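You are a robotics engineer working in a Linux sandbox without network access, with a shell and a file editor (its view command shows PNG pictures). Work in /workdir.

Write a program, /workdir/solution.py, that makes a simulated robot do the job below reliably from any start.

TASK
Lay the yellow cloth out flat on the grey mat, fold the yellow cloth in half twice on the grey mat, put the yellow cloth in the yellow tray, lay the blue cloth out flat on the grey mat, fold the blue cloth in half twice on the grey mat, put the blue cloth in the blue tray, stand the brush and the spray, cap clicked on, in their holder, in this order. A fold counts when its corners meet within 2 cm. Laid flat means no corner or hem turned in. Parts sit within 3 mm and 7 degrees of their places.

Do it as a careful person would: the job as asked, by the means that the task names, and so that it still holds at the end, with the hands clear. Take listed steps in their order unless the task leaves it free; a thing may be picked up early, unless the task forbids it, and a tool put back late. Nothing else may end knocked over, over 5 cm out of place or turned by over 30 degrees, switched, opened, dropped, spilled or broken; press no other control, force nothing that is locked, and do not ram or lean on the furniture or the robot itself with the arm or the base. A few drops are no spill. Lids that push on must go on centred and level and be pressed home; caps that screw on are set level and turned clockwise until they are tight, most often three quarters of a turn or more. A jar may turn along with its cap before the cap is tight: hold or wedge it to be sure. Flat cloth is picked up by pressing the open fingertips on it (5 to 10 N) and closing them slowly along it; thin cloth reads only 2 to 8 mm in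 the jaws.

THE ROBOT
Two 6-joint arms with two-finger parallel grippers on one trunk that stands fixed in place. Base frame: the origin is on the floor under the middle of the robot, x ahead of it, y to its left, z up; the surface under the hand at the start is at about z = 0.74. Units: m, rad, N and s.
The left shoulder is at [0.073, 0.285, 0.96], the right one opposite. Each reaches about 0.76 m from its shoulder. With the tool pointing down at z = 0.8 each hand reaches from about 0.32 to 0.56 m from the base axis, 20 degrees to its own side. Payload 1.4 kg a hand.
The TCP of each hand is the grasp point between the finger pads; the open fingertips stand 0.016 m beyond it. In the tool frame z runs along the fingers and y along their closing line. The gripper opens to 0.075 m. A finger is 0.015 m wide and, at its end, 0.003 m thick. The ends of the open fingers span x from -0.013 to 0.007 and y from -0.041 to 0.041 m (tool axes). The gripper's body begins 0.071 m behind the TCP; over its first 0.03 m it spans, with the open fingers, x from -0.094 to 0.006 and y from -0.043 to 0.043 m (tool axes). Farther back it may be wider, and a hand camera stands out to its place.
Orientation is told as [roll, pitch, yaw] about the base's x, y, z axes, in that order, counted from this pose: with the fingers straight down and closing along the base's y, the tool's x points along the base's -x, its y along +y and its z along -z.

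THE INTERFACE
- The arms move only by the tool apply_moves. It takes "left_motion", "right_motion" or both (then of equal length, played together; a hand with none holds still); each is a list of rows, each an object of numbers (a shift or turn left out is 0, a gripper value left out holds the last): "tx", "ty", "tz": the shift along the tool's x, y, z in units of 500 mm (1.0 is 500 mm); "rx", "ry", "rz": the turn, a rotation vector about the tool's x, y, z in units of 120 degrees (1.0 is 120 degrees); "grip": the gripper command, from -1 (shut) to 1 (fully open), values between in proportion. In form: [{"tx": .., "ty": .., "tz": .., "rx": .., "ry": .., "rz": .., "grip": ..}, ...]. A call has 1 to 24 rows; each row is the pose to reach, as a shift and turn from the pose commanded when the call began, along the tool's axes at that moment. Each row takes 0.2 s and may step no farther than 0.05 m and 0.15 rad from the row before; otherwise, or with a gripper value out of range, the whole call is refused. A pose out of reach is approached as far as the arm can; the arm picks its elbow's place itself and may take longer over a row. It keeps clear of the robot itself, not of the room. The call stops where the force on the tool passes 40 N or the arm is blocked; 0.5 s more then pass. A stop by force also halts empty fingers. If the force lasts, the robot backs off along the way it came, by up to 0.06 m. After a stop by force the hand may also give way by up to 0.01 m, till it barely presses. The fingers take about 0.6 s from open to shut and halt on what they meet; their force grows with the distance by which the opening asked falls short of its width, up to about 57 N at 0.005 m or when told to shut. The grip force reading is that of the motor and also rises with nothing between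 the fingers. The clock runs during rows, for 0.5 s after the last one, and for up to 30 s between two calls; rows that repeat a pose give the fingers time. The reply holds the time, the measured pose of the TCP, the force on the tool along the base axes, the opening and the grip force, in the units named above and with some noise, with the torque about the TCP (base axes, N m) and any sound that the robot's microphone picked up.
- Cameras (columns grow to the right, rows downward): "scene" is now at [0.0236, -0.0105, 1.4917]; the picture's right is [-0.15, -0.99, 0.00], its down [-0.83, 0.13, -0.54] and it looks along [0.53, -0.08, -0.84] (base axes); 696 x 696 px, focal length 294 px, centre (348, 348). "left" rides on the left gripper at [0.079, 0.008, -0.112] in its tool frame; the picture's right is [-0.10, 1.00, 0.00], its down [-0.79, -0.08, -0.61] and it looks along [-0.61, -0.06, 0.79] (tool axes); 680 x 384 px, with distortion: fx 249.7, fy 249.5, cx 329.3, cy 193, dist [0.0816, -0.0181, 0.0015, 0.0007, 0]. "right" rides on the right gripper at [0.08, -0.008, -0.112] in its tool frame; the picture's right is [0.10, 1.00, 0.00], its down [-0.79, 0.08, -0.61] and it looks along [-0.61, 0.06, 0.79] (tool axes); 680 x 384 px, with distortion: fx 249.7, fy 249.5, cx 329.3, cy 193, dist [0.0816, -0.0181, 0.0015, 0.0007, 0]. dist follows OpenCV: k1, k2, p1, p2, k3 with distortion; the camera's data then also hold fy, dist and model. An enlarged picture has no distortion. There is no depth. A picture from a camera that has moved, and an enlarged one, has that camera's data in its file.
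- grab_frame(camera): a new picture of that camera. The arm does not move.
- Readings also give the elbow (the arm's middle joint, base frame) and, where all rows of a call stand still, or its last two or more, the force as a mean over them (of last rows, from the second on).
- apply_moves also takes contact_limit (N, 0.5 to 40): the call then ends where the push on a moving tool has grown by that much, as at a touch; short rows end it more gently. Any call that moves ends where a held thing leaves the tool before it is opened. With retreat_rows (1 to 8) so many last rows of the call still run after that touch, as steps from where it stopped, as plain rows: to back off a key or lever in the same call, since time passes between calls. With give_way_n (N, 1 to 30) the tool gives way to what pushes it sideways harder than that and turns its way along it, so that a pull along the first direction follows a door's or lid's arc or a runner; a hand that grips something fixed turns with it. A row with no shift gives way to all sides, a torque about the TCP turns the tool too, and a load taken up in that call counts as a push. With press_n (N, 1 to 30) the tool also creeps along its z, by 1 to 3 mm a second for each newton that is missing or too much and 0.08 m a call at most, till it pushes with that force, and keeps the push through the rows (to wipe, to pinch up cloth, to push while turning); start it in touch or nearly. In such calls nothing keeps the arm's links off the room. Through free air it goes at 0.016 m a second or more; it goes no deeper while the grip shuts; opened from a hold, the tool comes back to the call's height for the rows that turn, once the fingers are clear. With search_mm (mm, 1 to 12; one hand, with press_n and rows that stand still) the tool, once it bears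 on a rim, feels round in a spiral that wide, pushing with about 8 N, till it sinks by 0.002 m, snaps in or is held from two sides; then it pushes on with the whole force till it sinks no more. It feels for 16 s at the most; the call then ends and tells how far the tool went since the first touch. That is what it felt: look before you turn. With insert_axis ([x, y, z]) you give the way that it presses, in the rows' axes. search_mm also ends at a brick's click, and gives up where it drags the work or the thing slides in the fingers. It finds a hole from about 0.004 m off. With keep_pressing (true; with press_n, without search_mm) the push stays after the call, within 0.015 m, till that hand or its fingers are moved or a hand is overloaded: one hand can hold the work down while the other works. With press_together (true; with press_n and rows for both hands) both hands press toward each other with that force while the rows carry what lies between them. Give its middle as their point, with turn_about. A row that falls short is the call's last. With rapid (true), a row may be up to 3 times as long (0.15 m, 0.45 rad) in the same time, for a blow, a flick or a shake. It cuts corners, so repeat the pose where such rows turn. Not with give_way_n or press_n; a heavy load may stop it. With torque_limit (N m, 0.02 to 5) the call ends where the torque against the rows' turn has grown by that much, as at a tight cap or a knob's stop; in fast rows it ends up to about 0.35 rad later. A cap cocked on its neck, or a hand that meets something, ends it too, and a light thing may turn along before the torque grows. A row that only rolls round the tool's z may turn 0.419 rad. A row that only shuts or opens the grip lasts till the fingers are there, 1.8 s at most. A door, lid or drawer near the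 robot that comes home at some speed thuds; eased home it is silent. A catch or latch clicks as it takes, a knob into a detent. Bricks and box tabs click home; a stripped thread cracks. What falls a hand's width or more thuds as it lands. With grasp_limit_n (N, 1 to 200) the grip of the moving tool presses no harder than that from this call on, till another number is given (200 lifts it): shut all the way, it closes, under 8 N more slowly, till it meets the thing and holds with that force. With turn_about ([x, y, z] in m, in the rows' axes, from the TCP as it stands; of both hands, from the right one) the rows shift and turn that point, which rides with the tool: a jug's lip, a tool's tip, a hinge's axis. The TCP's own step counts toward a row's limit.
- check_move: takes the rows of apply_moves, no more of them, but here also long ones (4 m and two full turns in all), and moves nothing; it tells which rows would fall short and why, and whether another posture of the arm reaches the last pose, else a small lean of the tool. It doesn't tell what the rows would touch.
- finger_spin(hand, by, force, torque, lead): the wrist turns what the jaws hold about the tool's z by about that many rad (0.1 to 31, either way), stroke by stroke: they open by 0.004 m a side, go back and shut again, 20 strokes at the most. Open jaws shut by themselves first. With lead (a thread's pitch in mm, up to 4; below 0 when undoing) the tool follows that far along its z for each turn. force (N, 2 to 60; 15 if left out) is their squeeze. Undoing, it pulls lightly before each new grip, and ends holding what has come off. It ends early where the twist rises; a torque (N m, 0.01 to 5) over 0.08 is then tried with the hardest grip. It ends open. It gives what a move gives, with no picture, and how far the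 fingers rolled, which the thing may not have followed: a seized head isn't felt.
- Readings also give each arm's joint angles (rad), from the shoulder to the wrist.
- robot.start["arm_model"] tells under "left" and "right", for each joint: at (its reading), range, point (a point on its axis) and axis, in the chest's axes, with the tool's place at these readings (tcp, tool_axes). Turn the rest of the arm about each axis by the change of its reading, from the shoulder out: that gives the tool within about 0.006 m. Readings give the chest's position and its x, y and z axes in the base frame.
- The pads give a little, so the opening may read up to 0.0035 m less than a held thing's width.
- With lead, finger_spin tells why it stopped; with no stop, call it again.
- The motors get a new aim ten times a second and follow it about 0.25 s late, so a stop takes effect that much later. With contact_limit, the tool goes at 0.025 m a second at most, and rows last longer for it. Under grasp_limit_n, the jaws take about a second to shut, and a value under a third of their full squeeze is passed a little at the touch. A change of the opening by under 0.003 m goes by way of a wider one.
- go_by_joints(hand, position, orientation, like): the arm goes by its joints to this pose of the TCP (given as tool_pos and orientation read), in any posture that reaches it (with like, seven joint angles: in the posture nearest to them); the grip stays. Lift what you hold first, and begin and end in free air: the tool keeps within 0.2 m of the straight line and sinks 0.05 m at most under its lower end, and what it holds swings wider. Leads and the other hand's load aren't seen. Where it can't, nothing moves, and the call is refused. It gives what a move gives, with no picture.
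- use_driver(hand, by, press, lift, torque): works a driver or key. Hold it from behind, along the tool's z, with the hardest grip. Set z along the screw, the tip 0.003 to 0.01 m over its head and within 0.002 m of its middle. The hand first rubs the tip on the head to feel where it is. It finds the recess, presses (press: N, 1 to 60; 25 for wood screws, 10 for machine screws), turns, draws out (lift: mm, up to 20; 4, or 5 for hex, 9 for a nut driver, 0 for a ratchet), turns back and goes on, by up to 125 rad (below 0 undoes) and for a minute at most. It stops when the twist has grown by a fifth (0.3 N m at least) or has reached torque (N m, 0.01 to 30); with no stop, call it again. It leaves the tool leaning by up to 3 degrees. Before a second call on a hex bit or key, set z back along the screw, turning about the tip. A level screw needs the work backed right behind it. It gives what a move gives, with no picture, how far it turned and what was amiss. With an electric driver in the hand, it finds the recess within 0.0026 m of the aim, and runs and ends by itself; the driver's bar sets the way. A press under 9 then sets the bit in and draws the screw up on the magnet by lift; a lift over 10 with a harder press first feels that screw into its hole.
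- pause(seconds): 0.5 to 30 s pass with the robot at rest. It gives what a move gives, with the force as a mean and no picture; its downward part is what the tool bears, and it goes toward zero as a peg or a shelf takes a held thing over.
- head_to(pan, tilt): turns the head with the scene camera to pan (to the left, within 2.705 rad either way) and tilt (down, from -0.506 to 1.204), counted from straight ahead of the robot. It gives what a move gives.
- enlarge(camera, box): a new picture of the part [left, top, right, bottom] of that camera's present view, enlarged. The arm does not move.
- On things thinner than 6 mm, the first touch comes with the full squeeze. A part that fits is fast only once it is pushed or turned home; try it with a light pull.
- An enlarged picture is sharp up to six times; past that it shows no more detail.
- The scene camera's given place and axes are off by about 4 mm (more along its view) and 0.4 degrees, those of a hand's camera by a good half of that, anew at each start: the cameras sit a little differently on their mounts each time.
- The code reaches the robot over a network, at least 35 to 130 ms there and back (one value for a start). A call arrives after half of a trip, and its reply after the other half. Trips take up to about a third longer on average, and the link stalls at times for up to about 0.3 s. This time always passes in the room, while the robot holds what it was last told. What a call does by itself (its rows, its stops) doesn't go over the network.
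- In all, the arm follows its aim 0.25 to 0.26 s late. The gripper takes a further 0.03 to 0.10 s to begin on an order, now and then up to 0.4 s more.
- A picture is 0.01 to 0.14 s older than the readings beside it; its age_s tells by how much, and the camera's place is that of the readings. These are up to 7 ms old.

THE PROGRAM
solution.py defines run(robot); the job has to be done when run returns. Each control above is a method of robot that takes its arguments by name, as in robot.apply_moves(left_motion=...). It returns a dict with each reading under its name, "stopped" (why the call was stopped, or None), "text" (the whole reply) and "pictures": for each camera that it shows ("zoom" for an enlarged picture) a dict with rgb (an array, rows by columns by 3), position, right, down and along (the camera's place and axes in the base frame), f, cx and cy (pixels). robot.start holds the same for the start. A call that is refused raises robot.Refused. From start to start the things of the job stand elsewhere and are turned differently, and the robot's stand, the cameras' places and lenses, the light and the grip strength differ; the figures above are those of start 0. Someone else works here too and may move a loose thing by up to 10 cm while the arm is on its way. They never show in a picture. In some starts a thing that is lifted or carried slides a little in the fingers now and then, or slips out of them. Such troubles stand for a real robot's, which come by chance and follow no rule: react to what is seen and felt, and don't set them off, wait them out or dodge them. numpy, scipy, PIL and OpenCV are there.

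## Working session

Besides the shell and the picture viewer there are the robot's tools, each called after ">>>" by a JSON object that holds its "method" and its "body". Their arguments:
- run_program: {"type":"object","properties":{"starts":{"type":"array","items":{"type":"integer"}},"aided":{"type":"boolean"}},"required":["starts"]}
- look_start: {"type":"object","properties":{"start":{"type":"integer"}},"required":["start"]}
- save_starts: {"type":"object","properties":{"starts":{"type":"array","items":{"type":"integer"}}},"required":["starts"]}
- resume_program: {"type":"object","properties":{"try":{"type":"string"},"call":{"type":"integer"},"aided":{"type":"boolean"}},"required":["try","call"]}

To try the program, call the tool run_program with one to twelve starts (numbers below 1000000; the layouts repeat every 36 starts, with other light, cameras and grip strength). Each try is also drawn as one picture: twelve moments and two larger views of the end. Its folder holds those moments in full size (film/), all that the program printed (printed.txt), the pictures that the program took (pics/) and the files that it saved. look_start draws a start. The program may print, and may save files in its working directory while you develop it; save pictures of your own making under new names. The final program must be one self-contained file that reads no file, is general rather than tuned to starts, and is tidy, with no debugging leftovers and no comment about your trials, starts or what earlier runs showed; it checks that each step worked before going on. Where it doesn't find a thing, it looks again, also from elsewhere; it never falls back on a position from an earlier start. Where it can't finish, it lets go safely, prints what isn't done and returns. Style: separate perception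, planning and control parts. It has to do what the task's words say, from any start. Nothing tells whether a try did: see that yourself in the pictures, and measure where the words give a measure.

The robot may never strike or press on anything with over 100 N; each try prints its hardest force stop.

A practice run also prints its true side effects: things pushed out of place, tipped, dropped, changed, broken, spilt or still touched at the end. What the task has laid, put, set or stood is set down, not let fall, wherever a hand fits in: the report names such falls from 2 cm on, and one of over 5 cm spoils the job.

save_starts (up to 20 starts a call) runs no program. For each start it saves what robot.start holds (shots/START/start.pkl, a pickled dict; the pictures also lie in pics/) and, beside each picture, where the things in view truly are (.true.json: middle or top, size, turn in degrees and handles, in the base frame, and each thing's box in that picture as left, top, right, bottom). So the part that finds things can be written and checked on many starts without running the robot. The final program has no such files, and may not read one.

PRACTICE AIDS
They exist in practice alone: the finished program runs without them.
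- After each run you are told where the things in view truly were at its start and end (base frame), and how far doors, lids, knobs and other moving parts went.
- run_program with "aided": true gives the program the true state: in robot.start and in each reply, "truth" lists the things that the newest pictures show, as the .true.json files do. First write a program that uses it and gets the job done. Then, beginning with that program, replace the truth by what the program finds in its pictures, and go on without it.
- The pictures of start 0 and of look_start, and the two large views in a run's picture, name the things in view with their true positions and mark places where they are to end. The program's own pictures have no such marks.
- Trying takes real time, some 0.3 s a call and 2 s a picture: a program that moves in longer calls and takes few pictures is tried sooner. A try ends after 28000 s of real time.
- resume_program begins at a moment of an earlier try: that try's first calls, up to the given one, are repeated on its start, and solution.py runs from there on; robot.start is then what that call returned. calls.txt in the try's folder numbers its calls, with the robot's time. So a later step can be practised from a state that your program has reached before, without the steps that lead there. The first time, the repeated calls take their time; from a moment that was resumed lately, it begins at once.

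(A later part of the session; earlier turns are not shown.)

View /tmp/b.png

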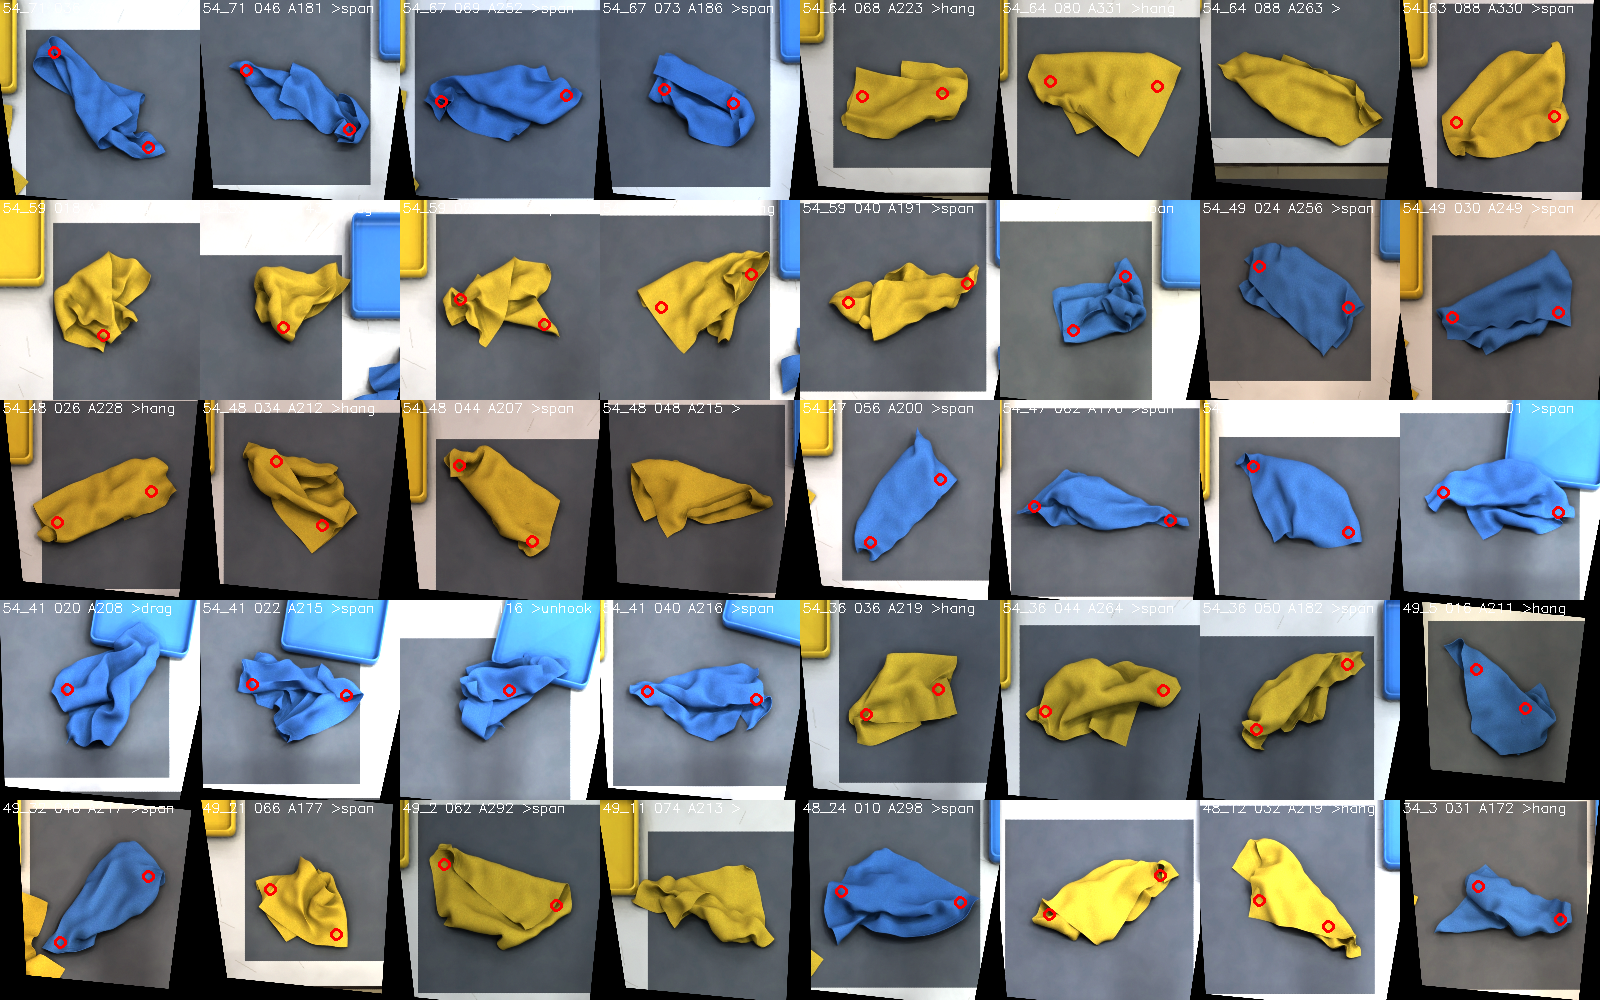

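View /tmp/a.png

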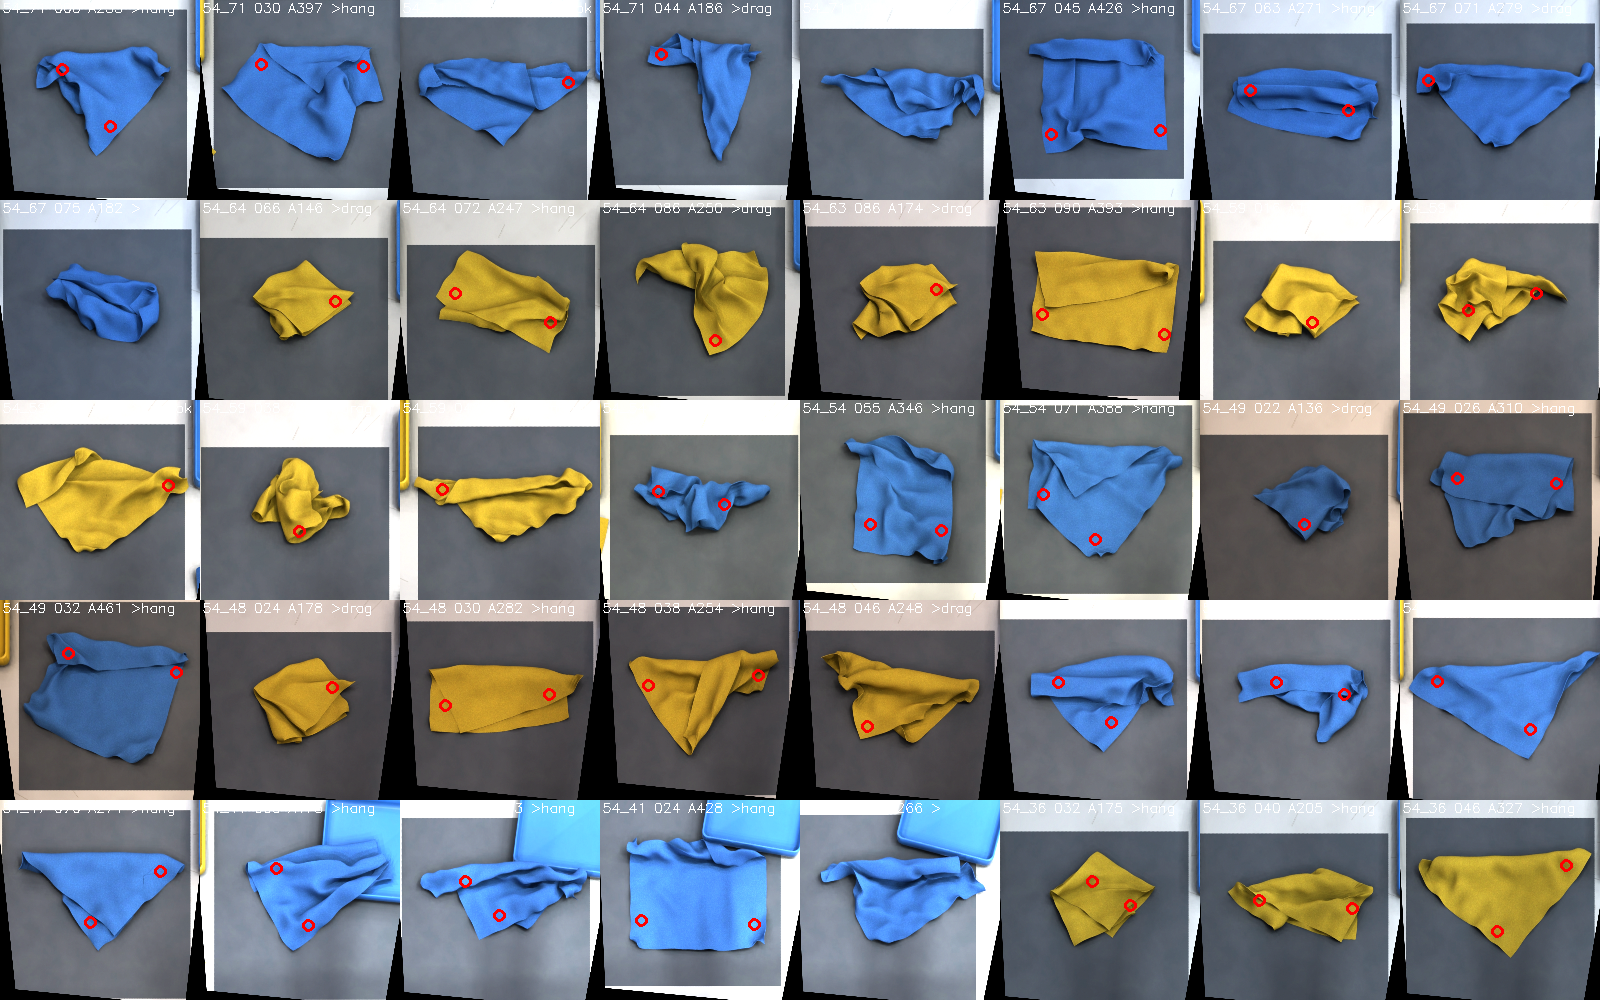

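```bash
cd /workdir; wc -l src/*.py; cat src/00_head.py src/10_geometry.py
```

```text
    26 src/00_head.py
   264 src/10_geometry.py
   167 src/20_calib.py
   329 src/30_cloth.py
   248 src/35_items.py
   214 src/40_plan.py
   396 src/45_clothplan.py
   151 src/47_itemplan.py
   292 src/50_control.py
    49 src/60_setup.py
   203 src/70_clothhands.py
   134 src/75_itemhand.py
   288 src/80_clothjob.py
   127 src/85_itemjob.py
    37 src/90_job.py
  2925 total
"""Fold two cloths into their trays, then stand the brush and the capped spray in their holder.

Parts: geometry and models, perception, planning, control, and the job itself.
Lengths are in metres, in a frame in which the mat lies level at TABLE.
"""
import itertools
import re
from collections import Counter
from dataclasses import dataclass, replace

import cv2
import numpy as np
from scipy import ndimage
from scipy.optimize import least_squares
from scipy.spatial.transform import Rotation

HANDS = ("left", "right")
SIDE = {"left": 1.0, "right": -1.0}
TABLE = 0.74
MAT_HALF = 0.17
UP = np.array([0.0, 0.0, 1.0])


class Failed(Exception):
    """A step did not work and has no further remedy."""


# ----------------------------------------------------------------------------
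# Geometry and models
# ----------------------------------------------------------------------------

POINTING_DOWN = np.diag([-1.0, 1.0, -1.0])
TIP = np.array([0.0, 0.0, 0.016])
FULL_OPENING = 0.075


def mirrored_balls(*rows):
    """Rows of balls (x, y, z, radius in the tool's axes) from a first to a last, on both sides of the hand."""
    return np.vstack([np.linspace(*row) * [1, side, 1, 1] for side in (-1, 1) for row in rows])


FINGER_BALLS = mirrored_balls(([0.0, 0.004, 0.01, 0.006], [-0.025, 0.012, -0.06, 0.021], 5))
HAND_BALLS = mirrored_balls(
    ([-0.092, 0.051, -0.088, 0.012], [0.006, 0.071, -0.088, 0.012], 5),  # body
    ([-0.092, 0.017, -0.088, 0.012], [0.006, 0.024, -0.088, 0.012], 3),
    ([0.079, 0.004, -0.112, 0.018], [0.0, 0.0, -0.15, 0.011], 4),  # camera
    ([-0.044, 0.0, -0.12, 0.035], [-0.044, 0.0, -0.145, 0.04], 2))  # barrel


def rot(vector):
    return cv2.Rodrigues(np.asarray(vector, float))[0]


def rot_vector(matrix):
    return Rotation.from_matrix(matrix).as_rotvec()


def unit(vector):
    vector = np.asarray(vector, float)
    return vector / max(np.linalg.norm(vector), 1e-12)


def norm(vector):
    return float(np.linalg.norm(vector))


def heading(vector):
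    return float(np.arctan2(vector[1], vector[0]))


def along(angle):
    return np.array([np.cos(angle), np.sin(angle)])


def left_of(vector):
    return np.array([-vector[1], vector[0]])


def wrap(angle, period=2 * np.pi):
    return (angle + period / 2) % period - period / 2


def turned(vector, angle):
    return np.asarray(vector, float) @ rot([0, 0, angle])[:2, :2].T


def at(xy, height=0.0):
    """The point that lies so high above the table."""
    return np.array([xy[0], xy[1], TABLE + height])


def tool_axes(yaw, lean=0.0):
    """Fingers down, leaning forward along yaw, with a level closing line."""
    return rot([0, 0, yaw]) @ rot([0, -lean, 0]) @ POINTING_DOWN


@dataclass
class Pose:
    p: np.ndarray
    R: np.ndarray

    def moved(self, shift):
        return Pose(self.p + shift, self.R)

    def led(self, lead):
        """This pose shifted and turned by a lead that is given in the base's axes."""
        return Pose(self.p + lead.p, lead.R @ self.R)

    def towards(self, other, share):
        turn = rot_vector(self.R.T @ other.R)
        return Pose(self.p + share * (other.p - self.p), self.R @ rot(share * turn))

    @property
    def tip(self):
        return self.p + self.R @ TIP


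def tip_pose(point, axes):
    """The tool pose that has the fingertips at this point."""
    return Pose(np.asarray(point, float) - axes @ TIP, axes)


class Arm:
    """Kinematics of one arm, and the errors between its readings and its true pose."""

    UPPER, FORE, DROP = 0.264, np.array([0.245, 0.0, 0.06]), 0.074
    WRIST_TO_TCP = np.array([0.044, 0.0, 0.1664])
    LOW = np.array([-2.583, -1.535, 0.66, -1.535, 0.035, -2.059])
    HIGH = np.array([3.019, 2.059, 2.95, 1.535, 3.106, 2.059])
    RESERVE = np.array([0.0, 0.0, 0.07, 0.0, 0.0, 0.0])  # a nearly straight elbow gains little reach

    STIFFNESS = np.array([70.0, 70.0, 70.0, 14.0, 12.0, 10.0])
    LAG = np.array([0.0037, 0.011, 0.008, 0.005, 0.006, 0.0065])  # by which friction keeps a joint behind its aim

    def __init__(self, hand):
        self.side = SIDE[hand]
        self.base = np.array([0.06, 0.3 * self.side, 0.96])
        self.errors = np.zeros(18)  # joints, base turn, base shift, camera turn, camera shift

    def chain(self, q):
        """Tool pose and the joints' places for these joint angles."""
        R = rot([0, 0, -self.side * q[0]])
        shoulder = self.base + R @ [0.02, 0, 0]
        R = R @ rot([0, q[1], 0])
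        elbow = shoulder + R @ [0, 0, self.UPPER]
        R = R @ rot([0, q[2] - np.pi / 2, 0])
        forearm_end = elbow + R @ self.FORE
        R = R @ rot([0, q[3] - np.pi / 2, 0])
        wrist = forearm_end + R @ [0, 0, -self.DROP]
        R = R @ rot([self.side * (q[4] - np.pi / 2), 0, 0]) @ rot([0, 0, self.side * q[5]]) @ POINTING_DOWN
        return Pose(wrist + R @ self.WRIST_TO_TCP, R), np.array([shoulder, elbow, forearm_end, wrist])

    def joints(self, pose):
        """Joint angles for a pose; the arm is stretched out toward one beyond its length."""
        wrist = pose.p - pose.R @ self.WRIST_TO_TCP - self.base
        azimuth = heading(wrist)
        M = rot([0, 0, -azimuth]) @ pose.R @ POINTING_DOWN
        pitch, sway, roll = np.arctan2(M[0, 2], M[2, 2]), -np.arcsin(M[1, 2]), np.arctan2(M[1, 0], M[1, 1])
        r = norm(wrist[:2]) - 0.02 + self.DROP * np.sin(pitch)
        z = wrist[2] + self.DROP * np.cos(pitch)
        upper, fore, kink = self.UPPER, norm(self.FORE), np.arctan2(self.FORE[2], self.FORE[0])
        spans = np.sqrt(upper ** 2 + fore ** 2 + 2 * upper * fore * np.cos(np.array([self.HIGH[2], self.LOW[2]]) - kink))
        span = float(np.clip(np.hypot(r, z), *spans))
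        q2 = np.pi / 2 - np.arctan2(z, r) - np.arccos((upper ** 2 + span ** 2 - fore ** 2) / (2 * upper * span))
        q3 = np.arccos((span ** 2 - upper ** 2 - fore ** 2) / (2 * upper * fore)) + kink
        return np.array([-self.side * azimuth, q2, q3, pitch - q2 - q3 + np.pi,
                         np.pi / 2 + self.side * sway, self.side * roll])

    def margin(self, pose):
        """How far (rad) the nearest joint is from its end; negative out of reach."""
        q = self.joints(pose) - self.errors[:6]
        return float(min((q - self.LOW - self.RESERVE).min(), (self.HIGH - q).min()))

    def within_reach(self, pose):
        return self.chain(np.clip(self.joints(pose), self.LOW + 0.01, self.HIGH - 0.01))[0]

    def overcoming(self, start, goal):
        """The command that takes the tool from start to goal against the joints' friction."""
        q = self.joints(goal)
        change = q - self.joints(goal.towards(start, min(1.0, 0.03 / (norm(goal.p - start.p) + 1e-6))))
        return self.chain(q + 0.75 * self.LAG * np.clip(change / 0.003, -1, 1))[0]

    def _offset(self, pose, change):
        """The pose that the arm takes when its joints turn on by so much."""
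        q = self.joints(pose)
        turned = self.chain(q + change)[0]
        return Pose(pose.p + turned.p - self.chain(q)[0].p, turned.R)

    def give(self, pose, force):
        """How far the command must lead the tool for the soft joints to push with this force."""
        q = self.joints(pose)
        here = self.chain(q)[0]
        levers = np.array([self.chain(q + step)[0].p - here.p for step in 1e-5 * np.eye(6)]) / 1e-5
        ahead = self.chain(q + levers @ force / self.STIFFNESS)[0]
        return Pose(ahead.p - here.p, ahead.R @ here.R.T)

    def balls(self, pose, opening=0.04):
        """Middles and radii of balls that stand for the fingers, the hand and the forearm."""
        _, elbow, forearm_end, wrist = self.chain(self.joints(pose))[1]
        arm = [[*wrist, 0.05], [*(wrist + forearm_end) / 2, 0.063], [*forearm_end, 0.062],
               *([*(forearm_end + share * (elbow - forearm_end)), 0.045] for share in (0.2, 0.4, 0.6, 0.8, 1.0))]
        hand = np.vstack([FINGER_BALLS + np.sign(FINGER_BALLS) * [0, opening / 2, 0, 0], HAND_BALLS])
        return np.vstack([np.c_[pose.p + hand[:, :3] @ pose.R.T, hand[:, 3]], arm])

    def true_pose(self, reading, errors=None):
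        errors = self.errors if errors is None else errors
        pose = self._offset(reading, errors[:6])
        turn = rot(errors[6:9])
        return Pose(self.base + errors[9:12] + turn @ (pose.p - self.base), turn @ pose.R)

    def reading_for(self, pose):
        """The reading at which the tool truly has this pose."""
        turn = rot(self.errors[6:9]).T
        pose = Pose(self.base + turn @ (pose.p - self.base - self.errors[9:12]), turn @ pose.R)
        return self._offset(pose, -self.errors[:6])

    def true_camera(self, reading, camera, errors=None):
        """The hand camera's true pose, from the tool's reading and the camera's told pose."""
        errors = self.errors if errors is None else errors
        tool = self.true_pose(reading, errors)
        place = reading.R.T @ (camera.p - reading.p) + errors[15:18]
        return Pose(tool.p + tool.R @ place, tool.R @ rot(errors[12:15]) @ reading.R.T @ camera.R)


def clearance(balls, others):
    return float((np.linalg.norm(balls[:, None, :3] - others[:, :3], axis=-1) - balls[:, 3:] - others[:, 3]).min())


class View:
    """A picture with its camera."""

    def __init__(self, picture):
        self.rgb = np.asarray(picture["rgb"])
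        self.told = Pose(np.array(picture["position"], float),
                         Rotation.from_matrix(np.stack([picture[k] for k in ("right", "down", "along")], 1)).as_matrix())
        self.pose = self.told
        self.focal = np.array([picture["f"], picture.get("fy", picture["f"])], float)
        self.centre = np.array([picture["cx"], picture["cy"]], float)
        self.dist = np.array(picture.get("dist", np.zeros(5)), float)

    def project(self, points, pose=None):
        pose = pose or self.pose
        local = (np.asarray(points, float) - pose.p) @ pose.R
        depth = np.maximum(local[..., 2], 1e-3)
        x, y = local[..., 0] / depth, local[..., 1] / depth
        if self.dist.any():
            k1, k2, p1, p2 = self.dist[:4]
            r2 = np.minimum(x * x + y * y, 3.0)
            gain = 1 + k1 * r2 + k2 * r2 * r2
            x, y = (x * gain + 2 * p1 * x * y + p2 * (r2 + 2 * x * x),
                    y * gain + 2 * p2 * x * y + p1 * (r2 + 2 * y * y))
        return np.stack([x, y], -1) * self.focal + self.centre

    def rays(self, pixels):
        flat = (np.asarray(pixels, float).reshape(-1, 1, 2) - self.centre) / self.focal
        flat = cv2.undistortPoints(flat, np.eye(3), self.dist).reshape(-1, 2)
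        return (np.c_[flat, np.ones(len(flat))] @ self.pose.R.T).reshape(np.shape(pixels)[:-1] + (3,))

    def on_level(self, pixels, height=0.0):
        """Where these pixels' rays meet the level so high above the table."""
        rays = self.rays(pixels)
        return self.pose.p + rays * ((TABLE + height - self.pose.p[2]) / rays[..., 2:])

    def sample(self, image, points):
        pixels = self.project(points).astype(np.float32)
        return cv2.remap(image, pixels[..., 0], pixels[..., 1], cv2.INTER_LINEAR)


class Grid:
    """A raster over the table, seen from above with the far side at the top."""

    def __init__(self, middle, half, step):
        self.step = step
        self.shape = tuple(int(round(2 * h / step)) + 1 for h in np.broadcast_to(half, 2))
        self.origin = np.asarray(middle, float)[:2] + (np.array(self.shape) - 1) / 2 * step

    def place(self, pixels):
        return self.origin - np.asarray(pixels, float)[..., ::-1] * self.step

    def pixel(self, places):
        return ((self.origin - np.asarray(places, float)[..., :2]) / self.step)[..., ::-1]

    def points(self, height=0.0):
        rows, columns = np.indices(self.shape)
        return np.dstack([self.place(np.dstack([columns, rows])), np.full(self.shape, TABLE + height)])

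    def look_up(self, image, places):
        pixels = self.pixel(places)
        return ndimage.map_coordinates(image.astype(np.float32), [pixels[..., 1], pixels[..., 0]], order=1)
```

```bash
cd /workdir; cat src/30_cloth.py
```

```text
# ----------------------------------------------------------------------------
# Perception: trays and cloths
# ----------------------------------------------------------------------------

COLOURS = {"yellow": (24, 122), "blue": (106, 95)}  # hue, least saturation
TRAY_HALF, TRAY_RIM, TRAY_FLOOR = 0.088, 0.02, 0.004
CLOTH_SIDE, CLOTH_HEIGHT = 0.25, 0.002
SPREAD_AREA = 0.044
BULGE = 0.004  # by which a well-folded cloth looks larger than it is
SCATTER = 0.018  # the most by which the corners of a fold may lie apart
SHARP = 0.25  # the least squareness of a free corner


def colour_mask(view, colour):
    hue, least = COLOURS[colour]
    hsv = cv2.cvtColor(cv2.GaussianBlur(view.rgb, (0, 0), 0.7), cv2.COLOR_RGB2HSV).astype(np.float32)
    return ((abs(wrap(hsv[..., 0] - hue, 180)) < 11) & (hsv[..., 1] > least) & (hsv[..., 2] > 25)).astype(np.uint8)


def hull_mask(view, points):
    hull = cv2.convexHull(np.round(view.project(points) * 8).astype(np.int32))
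    return cv2.fillConvexPoly(np.zeros(view.rgb.shape[:2], np.uint8), hull, 1, shift=3)


def tray_box(tray, margin=0.0):
    return [at(place, height) for place in tray.place(SQUARE * (TRAY_HALF + margin)) for height in (0.0, TRAY_RIM)]


def find_tray(view, colour):
    """The square of this colour that has a tray's size, or None."""
    mask = colour_mask(view, colour).astype(np.float32)
    grid = Grid(view.on_level(np.array(mask.shape[::-1]) / 2), 0.45, 0.003)
    top = view.sample(mask, grid.points(TRAY_RIM / 2))
    size, best = int(2 * TRAY_HALF / grid.step), (0.0, None)
    for yaw in np.radians(np.arange(-45, 45, 5)):
        turn = cv2.getRotationMatrix2D(tuple((np.array(top.shape) - 1) / 2), -np.degrees(yaw), 1.0)
        upright = cv2.warpAffine(top, turn, top.shape)
        inside, near, far = (cv2.blur(upright, (n, n)) * n * n for n in (size - 2, size + 4, size + 10))
        score = 3 * inside / (size - 2) ** 2 - 2 - (far - near) / (12 * size + 84)
        row, column = np.unravel_index(score.argmax(), score.shape)
        pixel = cv2.invertAffineTransform(turn) @ [column, row, 1]
        best = max(best, (score.max(), Square(grid.place(pixel), yaw)), key=lambda pair: pair[0])
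    return refine_tray(view, mask, best[1]) if best[0] > 0.35 else None


def tray_is_at(view, colour, tray):
    return colour_mask(view, colour)[hull_mask(view, tray_box(tray, -0.003)) > 0].mean() > 0.95


def refine_tray(view, mask, tray):
    """Fit the tray's silhouette to the mask's border."""
    inner = cv2.distanceTransform(mask.astype(np.uint8), cv2.DIST_L2, 5)
    distance = cv2.distanceTransform(1 - mask.astype(np.uint8), cv2.DIST_L2, 5) - inner
    shares = np.linspace(0.12, 0.88, 15)[:, None]

    def gaps(x):
        square, points = Square(x[:2], x[2]), []
        corners = square.place(SQUARE * TRAY_HALF)
        for a, b in zip(corners, np.roll(corners, -1, 0)):
            faces_camera = left_of(b - a) @ (view.pose.p[:2] - a) < 0
            points += [at(place, 0.002 if faces_camera else TRAY_RIM) for place in a + shares * (b - a)]
        return ndimage.map_coordinates(distance, view.project(points).T[::-1], order=1, mode="nearest")

    x = least_squares(gaps, [*tray.middle, tray.yaw], loss="cauchy", f_scale=2.0, x_scale=[0.01, 0.01, 0.1]).x
    return Square(x[:2], x[2])


def resampled(loop, step=0.001):
    closed = np.vstack([loop, loop[:1]])
    length = np.r_[0, np.cumsum(np.linalg.norm(np.diff(closed, axis=0), axis=1))]
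    marks = np.arange(0, length[-1], step)
    return np.stack([np.interp(marks, length, closed[:, k]) for k in (0, 1)], 1)


def signed_area(loop):
    return 0.5 * float(np.sum(loop[:, 0] * np.roll(loop[:, 1], -1) - loop[:, 1] * np.roll(loop[:, 0], -1)))


@dataclass
class Corner:
    """A sharp turn of a cloth's outline, which runs counterclockwise."""
    place: np.ndarray
    index: int
    edges: np.ndarray  # directions of the outline's two arms: the one before, the one after
    angle: float
    square: float  # near 1 for a sharp right angle
    quality: float  # near 1 if it also lies flat and single

    @property
    def inward(self):
        return unit(self.edges.sum(0))


@dataclass
class Hem:
    """A stretch of the outline that may be a hem between two corners."""
    ends: np.ndarray
    ways: np.ndarray  # its direction from each end
    length: float
    score: float  # above 0 for a likely one


class Cloth:
    """A cloth as one picture shows it, laid onto the table's plane."""

    def __init__(self, view, mask, hidden, height):
        self.view, self.mask, self.height = view, mask, height
        contour = max(cv2.findContours(mask, cv2.RETR_EXTERNAL, cv2.CHAIN_APPROX_NONE)[0], key=len)[:, 0]
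        contour = ndimage.gaussian_filter1d(contour.astype(float), 1.0, axis=0, mode="wrap")
        outline = resampled(view.on_level(contour, height)[:, :2])
        self.outline = outline if signed_area(outline) > 0 else outline[::-1]
        self.area = signed_area(self.outline)
        self.grid = Grid((outline.min(0) + outline.max(0)) / 2, np.ptp(outline, axis=0) / 2 + 0.02, 0.001)
        self.filled = cv2.fillPoly(np.zeros(self.grid.shape, np.uint8),
                                   [np.round(self.grid.pixel(outline)).astype(np.int32)], 1)
        self.depth = cv2.distanceTransform(self.filled, cv2.DIST_L2, 5) * self.grid.step
        self.middle = self.grid.place(np.argwhere(self.filled).mean(0)[::-1])
        self.top = view.sample(view.rgb, self.grid.points(height))
        self.creases = self._creases()
        pixels = np.round(view.project([at(place, height) for place in self.outline])).astype(int)
        pixels = np.clip(pixels, 0, np.array(mask.shape[::-1]) - 1)
        self.cut = cv2.dilate(hidden, np.ones((9, 9), np.uint8))[pixels[:, 1], pixels[:, 0]] > 0
        self.corners = self._corners()

    def _creases(self):
        """The steepness of the shading within the outline, in shares of the brightness per millimetre."""
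        inside = (self.depth > 0.0025).astype(np.float32)
        light = np.log(self.top.max(-1).astype(np.float32) + 5)
        smooth = cv2.GaussianBlur(light * inside, (0, 0), 1.5) / (cv2.GaussianBlur(inside, (0, 0), 1.5) + 1e-6)
        return np.hypot(*np.gradient(smooth)) * inside

    def stretch(self, index, first, last):
        return self.outline[np.arange(index + first, index + last, np.sign(last - first)) % len(self.outline)]

    def _angles(self, span):
        before, after = (np.roll(self.outline, k, 0) - self.outline for k in (span, -span))
        return (np.arctan2(*before.T[::-1]) - np.arctan2(*after.T[::-1])) % (2 * np.pi)

    def _corners(self):
        sharp, wide = self._angles(9), self._angles(30)
        turn = sharp + self._angles(18)
        peaks = (turn == ndimage.minimum_filter1d(turn, 21, mode="wrap")) & (np.minimum(sharp, wide + 0.2) < 2.5)
        corners = []
        for index in np.nonzero(peaks & ~ndimage.maximum_filter1d(self.cut, 21, mode="wrap"))[0]:
            arms = [self.stretch(index, 3 * way, 22 * way) for way in (-1, 1)]
            edges = np.array([unit(arm[-7:].mean(0) - arm[:7].mean(0)) for arm in arms])
            angle = (heading(edges[0]) - heading(edges[1])) % (2 * np.pi)
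            place = self.outline[index]
            if 0.5 < angle < 2.4:
                normals = np.array([left_of(edge) for edge in edges])
                meeting = np.linalg.solve(normals, [n @ arm.mean(0) for n, arm in zip(normals, arms)])
                place = meeting if norm(meeting - place) < 0.005 else place
            shape = np.array([(sharp[index] - 1.68) / 0.3, (angle - np.pi / 2) / 0.25, (wide[index] - np.pi / 2) / 0.35])
            near = (np.linalg.norm(self.grid.points()[..., :2] - place, axis=-1) < 0.04) & (self.depth > 0.003)
            creased = np.percentile(self.creases[near], 92) if near.any() else 1.0
            square = float(np.exp(-shape @ shape / 4))
            corners.append(Corner(place, int(index), edges, angle, square, square / (1 + (creased / 0.03) ** 2)))
        return corners

    def hems(self):
        """Stretches between two corners, scored by how long, straight and smooth they are."""
        hems = []
        for a, b in itertools.permutations([corner for corner in self.corners if corner.angle < 2.6], 2):
            count, chord, line = (b.index - a.index) % len(self.outline), norm(b.place - a.place), unit(b.place - a.place)
            if not 0.12 < chord < CLOTH_SIDE + 0.018 or not 100 < count < 330:
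                continue
            points = self.stretch(a.index, 0, count)
            insets = (points - a.place) @ left_of(line)
            band = points[count // 8:-count // 8:2, None] + np.outer([0.004, 0.008, 0.014, 0.022], left_of(line))
            rough = np.minimum(self.grid.look_up(self.creases, band), 0.05).mean()
            length = min(CLOTH_SIDE, chord + 0.6 * (count / 1000 - chord) * (insets.min() > -0.015))
            ends = sum(0.6 * c.square + 0.3 * c.quality - 0.5 * max(0.0, c.angle - 1.9) for c in (a, b))
            score = 8 * (length - CLOTH_SIDE) + 25 * insets.min() - 6 * insets.max() - 50 * rough + ends
            ways = np.array([unit(points[55] - points[8]), unit(points[-55] - points[-8])])
            hems.append(Hem(np.array([a.place, b.place]), ways, length, float(score)))
        return hems

    def within(self, place, distance):
        """The middle of what lies of the cloth at this distance from a place on its outline."""
        places = self.grid.place(np.argwhere(self.filled)[:, ::-1])
        return places[np.argsort(abs(np.linalg.norm(places - place, axis=1) - distance))[:150]].mean(0)

    def pleat_share(self, start, end):
        """How far along this side of the cloth, as a share, its shading is the roughest."""
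        shares, inward = np.linspace(0.08, 0.92, 40), left_of(unit(end - start))
        inward = inward * np.sign(inward @ (self.middle - start))
        places = start + shares[:, None, None] * (end - start) + np.array([0.02, 0.04, 0.06, 0.08])[:, None] * inward
        weights = self.grid.look_up(self.creases, places).mean(1) ** 2 + 1e-9
        return float(weights @ shares / weights.sum())

    def halfway(self, start, end):
        """The middle of a side, counting the length that a ripple takes up."""
        hidden = max(0.0, CLOTH_SIDE + 0.004 - norm(end - start))
        return (start + end) / 2 + unit(end - start) * hidden / 2 * np.clip((self.pleat_share(start, end) - 0.5) / 0.15, -1, 1)

    def tip(self, place):
        """The sharp, free corner at this place, or None."""
        tips = [corner for corner in self.corners if norm(corner.place - place) < 0.016 and corner.square > SHARP]
        return max(tips, key=lambda corner: corner.square, default=None)


class Quad:
    """Four straight hems fitted to a cloth's outline, counterclockwise."""

    def __init__(self, cloth):
        outline = cloth.outline
        corners = cv2.boxPoints(cv2.minAreaRect(outline.astype(np.float32))).astype(float)
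        corners = corners if signed_area(corners) > 0 else corners[::-1]
        for _ in range(3):
            shares, insets = self._measure(corners, outline)
            lines = []
            for k, start in enumerate(corners):
                mine = (abs(insets).argmin(0) == k) & (abs(shares[k] - 0.5) < 0.4)
                points = outline[mine] if mine.sum() > 10 else np.array([start, corners[(k + 1) % 4]])
                line = cv2.fitLine((1000 * points).astype(np.float32), cv2.DIST_HUBER, 0, 0.01, 0.01).ravel()
                lines.append([*left_of(line[:2]), left_of(line[:2]) @ line[2:] / 1000])
            pairs = np.stack([np.roll(lines, 1, 0), lines], 1)
            if abs(np.linalg.det(pairs[..., :2])).min() < 0.5:
                break
            corners = np.linalg.solve(pairs[..., :2], pairs[..., 2:])[..., 0]
        shares, insets = self._measure(corners, outline)
        self.corners, self.middle = corners, corners.mean(0)
        self.lengths = np.linalg.norm(np.roll(corners, -1, 0) - corners, axis=1)
        self.midpoints = (np.roll(corners, -1, 0) + corners) / 2
        self.corner_gaps = np.maximum(np.linalg.norm(outline[:, None] - corners, axis=-1).min(0), 0.0)
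        self.hem_gaps = np.array([np.max(abs(insets[k]), initial=0.0,
                                         where=(abs(insets).argmin(0) == k) & (abs(shares[k] - 0.5) < 0.4))
                                  for k in range(4)])

    @staticmethod
    def _measure(corners, points):
        """For each hem and point: how far along the hem it lies, as a share, and how far inside."""
        hems = np.roll(corners, -1, 0) - corners
        offsets = points - corners[:, None]
        lengths = np.linalg.norm(hems, axis=1, keepdims=True) + 1e-9
        return ((offsets * hems[:, None]).sum(-1) / lengths ** 2,
                (offsets * (hems[:, ::-1] * [-1, 1])[:, None]).sum(-1) / lengths)

    def inward(self, k):
        return unit(unit(self.corners[k - 1] - self.corners[k]) + unit(self.corners[(k + 1) % 4] - self.corners[k]))

    def hem(self, k, cloth):
        """This side as a hem, between the cloth's nearest points to its corners."""
        corners = np.roll(self.corners, -k, 0)[:2]
        way = unit(corners[1] - corners[0])
        ends = cloth.outline[np.linalg.norm(cloth.outline[:, None] - corners, axis=-1).argmin(0)]
        flaw = self.corner_gaps[k] + self.corner_gaps[(k + 1) % 4] + self.hem_gaps[k]
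        return Hem(ends, np.array([way, -way]), min(CLOTH_SIDE, self.lengths[k]), -12 * flaw + 8 * min(0.0, self.lengths[k] - CLOTH_SIDE))

    def facing(self, way):
        """The number of the hem that lies farthest this way."""
        return int(np.argmax([left_of(unit(self.corners[k] - self.corners[(k + 1) % 4])) @ way for k in range(4)]))


def is_spread(cloth, quad):
    """Whether the cloth lies single and four-sided, though it may be pleated or have a tip turned in."""
    return cloth.area > SPREAD_AREA and quad.hem_gaps.max() < 0.022 and 0.17 < quad.lengths.min() and quad.lengths.max() < 0.29


def has_full_size(cloth, quad):
    """Whether its hems are straight and of their whole length, whatever the tips are like."""
    ends = np.array([cloth.tip(corner).place if cloth.tip(corner) else corner for corner in quad.corners])
    sides = np.linalg.norm(ends - np.roll(ends, 1, 0), axis=1) - CLOTH_SIDE
    return sides.min() > -0.011 and sides.max() < 0.014 and cloth.area > 0.0605 and quad.hem_gaps.max() < 0.009


def is_halved(quad, spine):
    """Whether the outline is so near to half the cloth's, with its fold this way, that the corners meet in pairs."""
    sides = np.roll(quad.lengths, -quad.facing(spine)) - [CLOTH_SIDE, CLOTH_SIDE / 2] * 2
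    scatter = np.hypot(2 * (sides[1::2].max() - BULGE / 2), max(0.0, sides[2] - 2 * BULGE))
    return sides.min() > -0.012 and scatter < SCATTER and quad.corner_gaps.max() < 0.013 and quad.hem_gaps.max() < 0.009


def is_quartered(quad, spine, crease):
    """Whether the outline is so near to a quarter of the cloth's, with its folds these ways, that all corners meet."""
    hems, tails = quad.lengths[[quad.facing(-spine), quad.facing(-crease)]] - CLOTH_SIDE / 2 - BULGE
    scatter = np.hypot(2 * max(0.0, hems), max(0.0, tails))
    return (0.113 < quad.lengths.min() and quad.lengths.max() < 0.15 and scatter < SCATTER and quad.hem_gaps.max() < 0.011
            and quad.corner_gaps.max() < 0.02 and quad.corner_gaps[np.argmin(quad.corners @ (spine + crease))] < 0.012)


def is_stowed(cloth, tray):
    """Whether the cloth lies within the tray, neither bunched up nor come apart."""
    hull = cv2.convexHull(cloth.outline.astype(np.float32))
    return (abs(tray.offset(cloth.outline)).max() < TRAY_HALF + 0.03 and 0.012 < cv2.contourArea(hull) < 0.022
            and cv2.minEnclosingCircle(hull)[1] < 0.11)


def contact(cloth, tray):
    """The middle of where the cloth lies against the tray's rim or over it; None if it does not."""
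    touching = abs(tray.offset(cloth.outline)).max(1) < TRAY_HALF + 0.012
    return cloth.outline[touching].mean(0) if touching.sum() > 8 else None


def overhang(mat, places):
    """How far these places reach beyond the mat."""
    return float(abs(mat.offset(places)).max() - MAT_HALF)


def find_cloth(view, colour, tray=None):
    """The largest patch of this colour outside its tray, or None."""
    hidden = np.zeros(view.rgb.shape[:2], np.uint8)
    hidden[[0, -1]] = hidden[:, [0, -1]] = 1
    if tray is not None:
        hidden |= hull_mask(view, tray_box(tray, 0.004))
    mask = cv2.morphologyEx(colour_mask(view, colour) & (1 - hidden), cv2.MORPH_OPEN, np.ones((2, 2), np.uint8))
    return largest_patch(view, np.maximum(mask, np.roll(mask, -1, (0, 1))) & colour_mask(view, colour) & (1 - hidden), hidden, CLOTH_HEIGHT)


def find_stowed_cloth(empty, view, colour):
    """The cloth in its tray, which is paler than the tray in a like picture of it empty; or None."""
    before, now = (np.ptp(np.log(cv2.GaussianBlur(picture.rgb, (0, 0), 1.5) + 8.0), axis=-1) for picture in (empty, view))
    mask = colour_mask(view, colour) & ((before - now > 0.025) | (colour_mask(empty, colour) == 0))
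    for operation, size in ((cv2.MORPH_OPEN, 3), (cv2.MORPH_CLOSE, 9), (cv2.MORPH_OPEN, 7)):
        mask = cv2.morphologyEx(mask, operation, np.ones((size, size), np.uint8))
    return largest_patch(view, mask, np.zeros_like(mask), 2 * TRAY_FLOOR)


def largest_patch(view, mask, hidden, height):
    count, labels, stats, _ = cv2.connectedComponentsWithStats(mask)
    if count < 2 or stats[1:, cv2.CC_STAT_AREA].max() < 600:
        return None
    return Cloth(view, (labels == 1 + stats[1:, cv2.CC_STAT_AREA].argmax()).astype(np.uint8), hidden, height)


def has_moved(before, now, colour):
    """Whether the later of two like pictures shows this colour where the earlier one does not."""
    new = colour_mask(now, colour) > cv2.dilate(colour_mask(before, colour), np.ones((7, 7), np.uint8))
    return cv2.morphologyEx(new.astype(np.uint8), cv2.MORPH_OPEN, np.ones((3, 3), np.uint8)).sum() > 200
```

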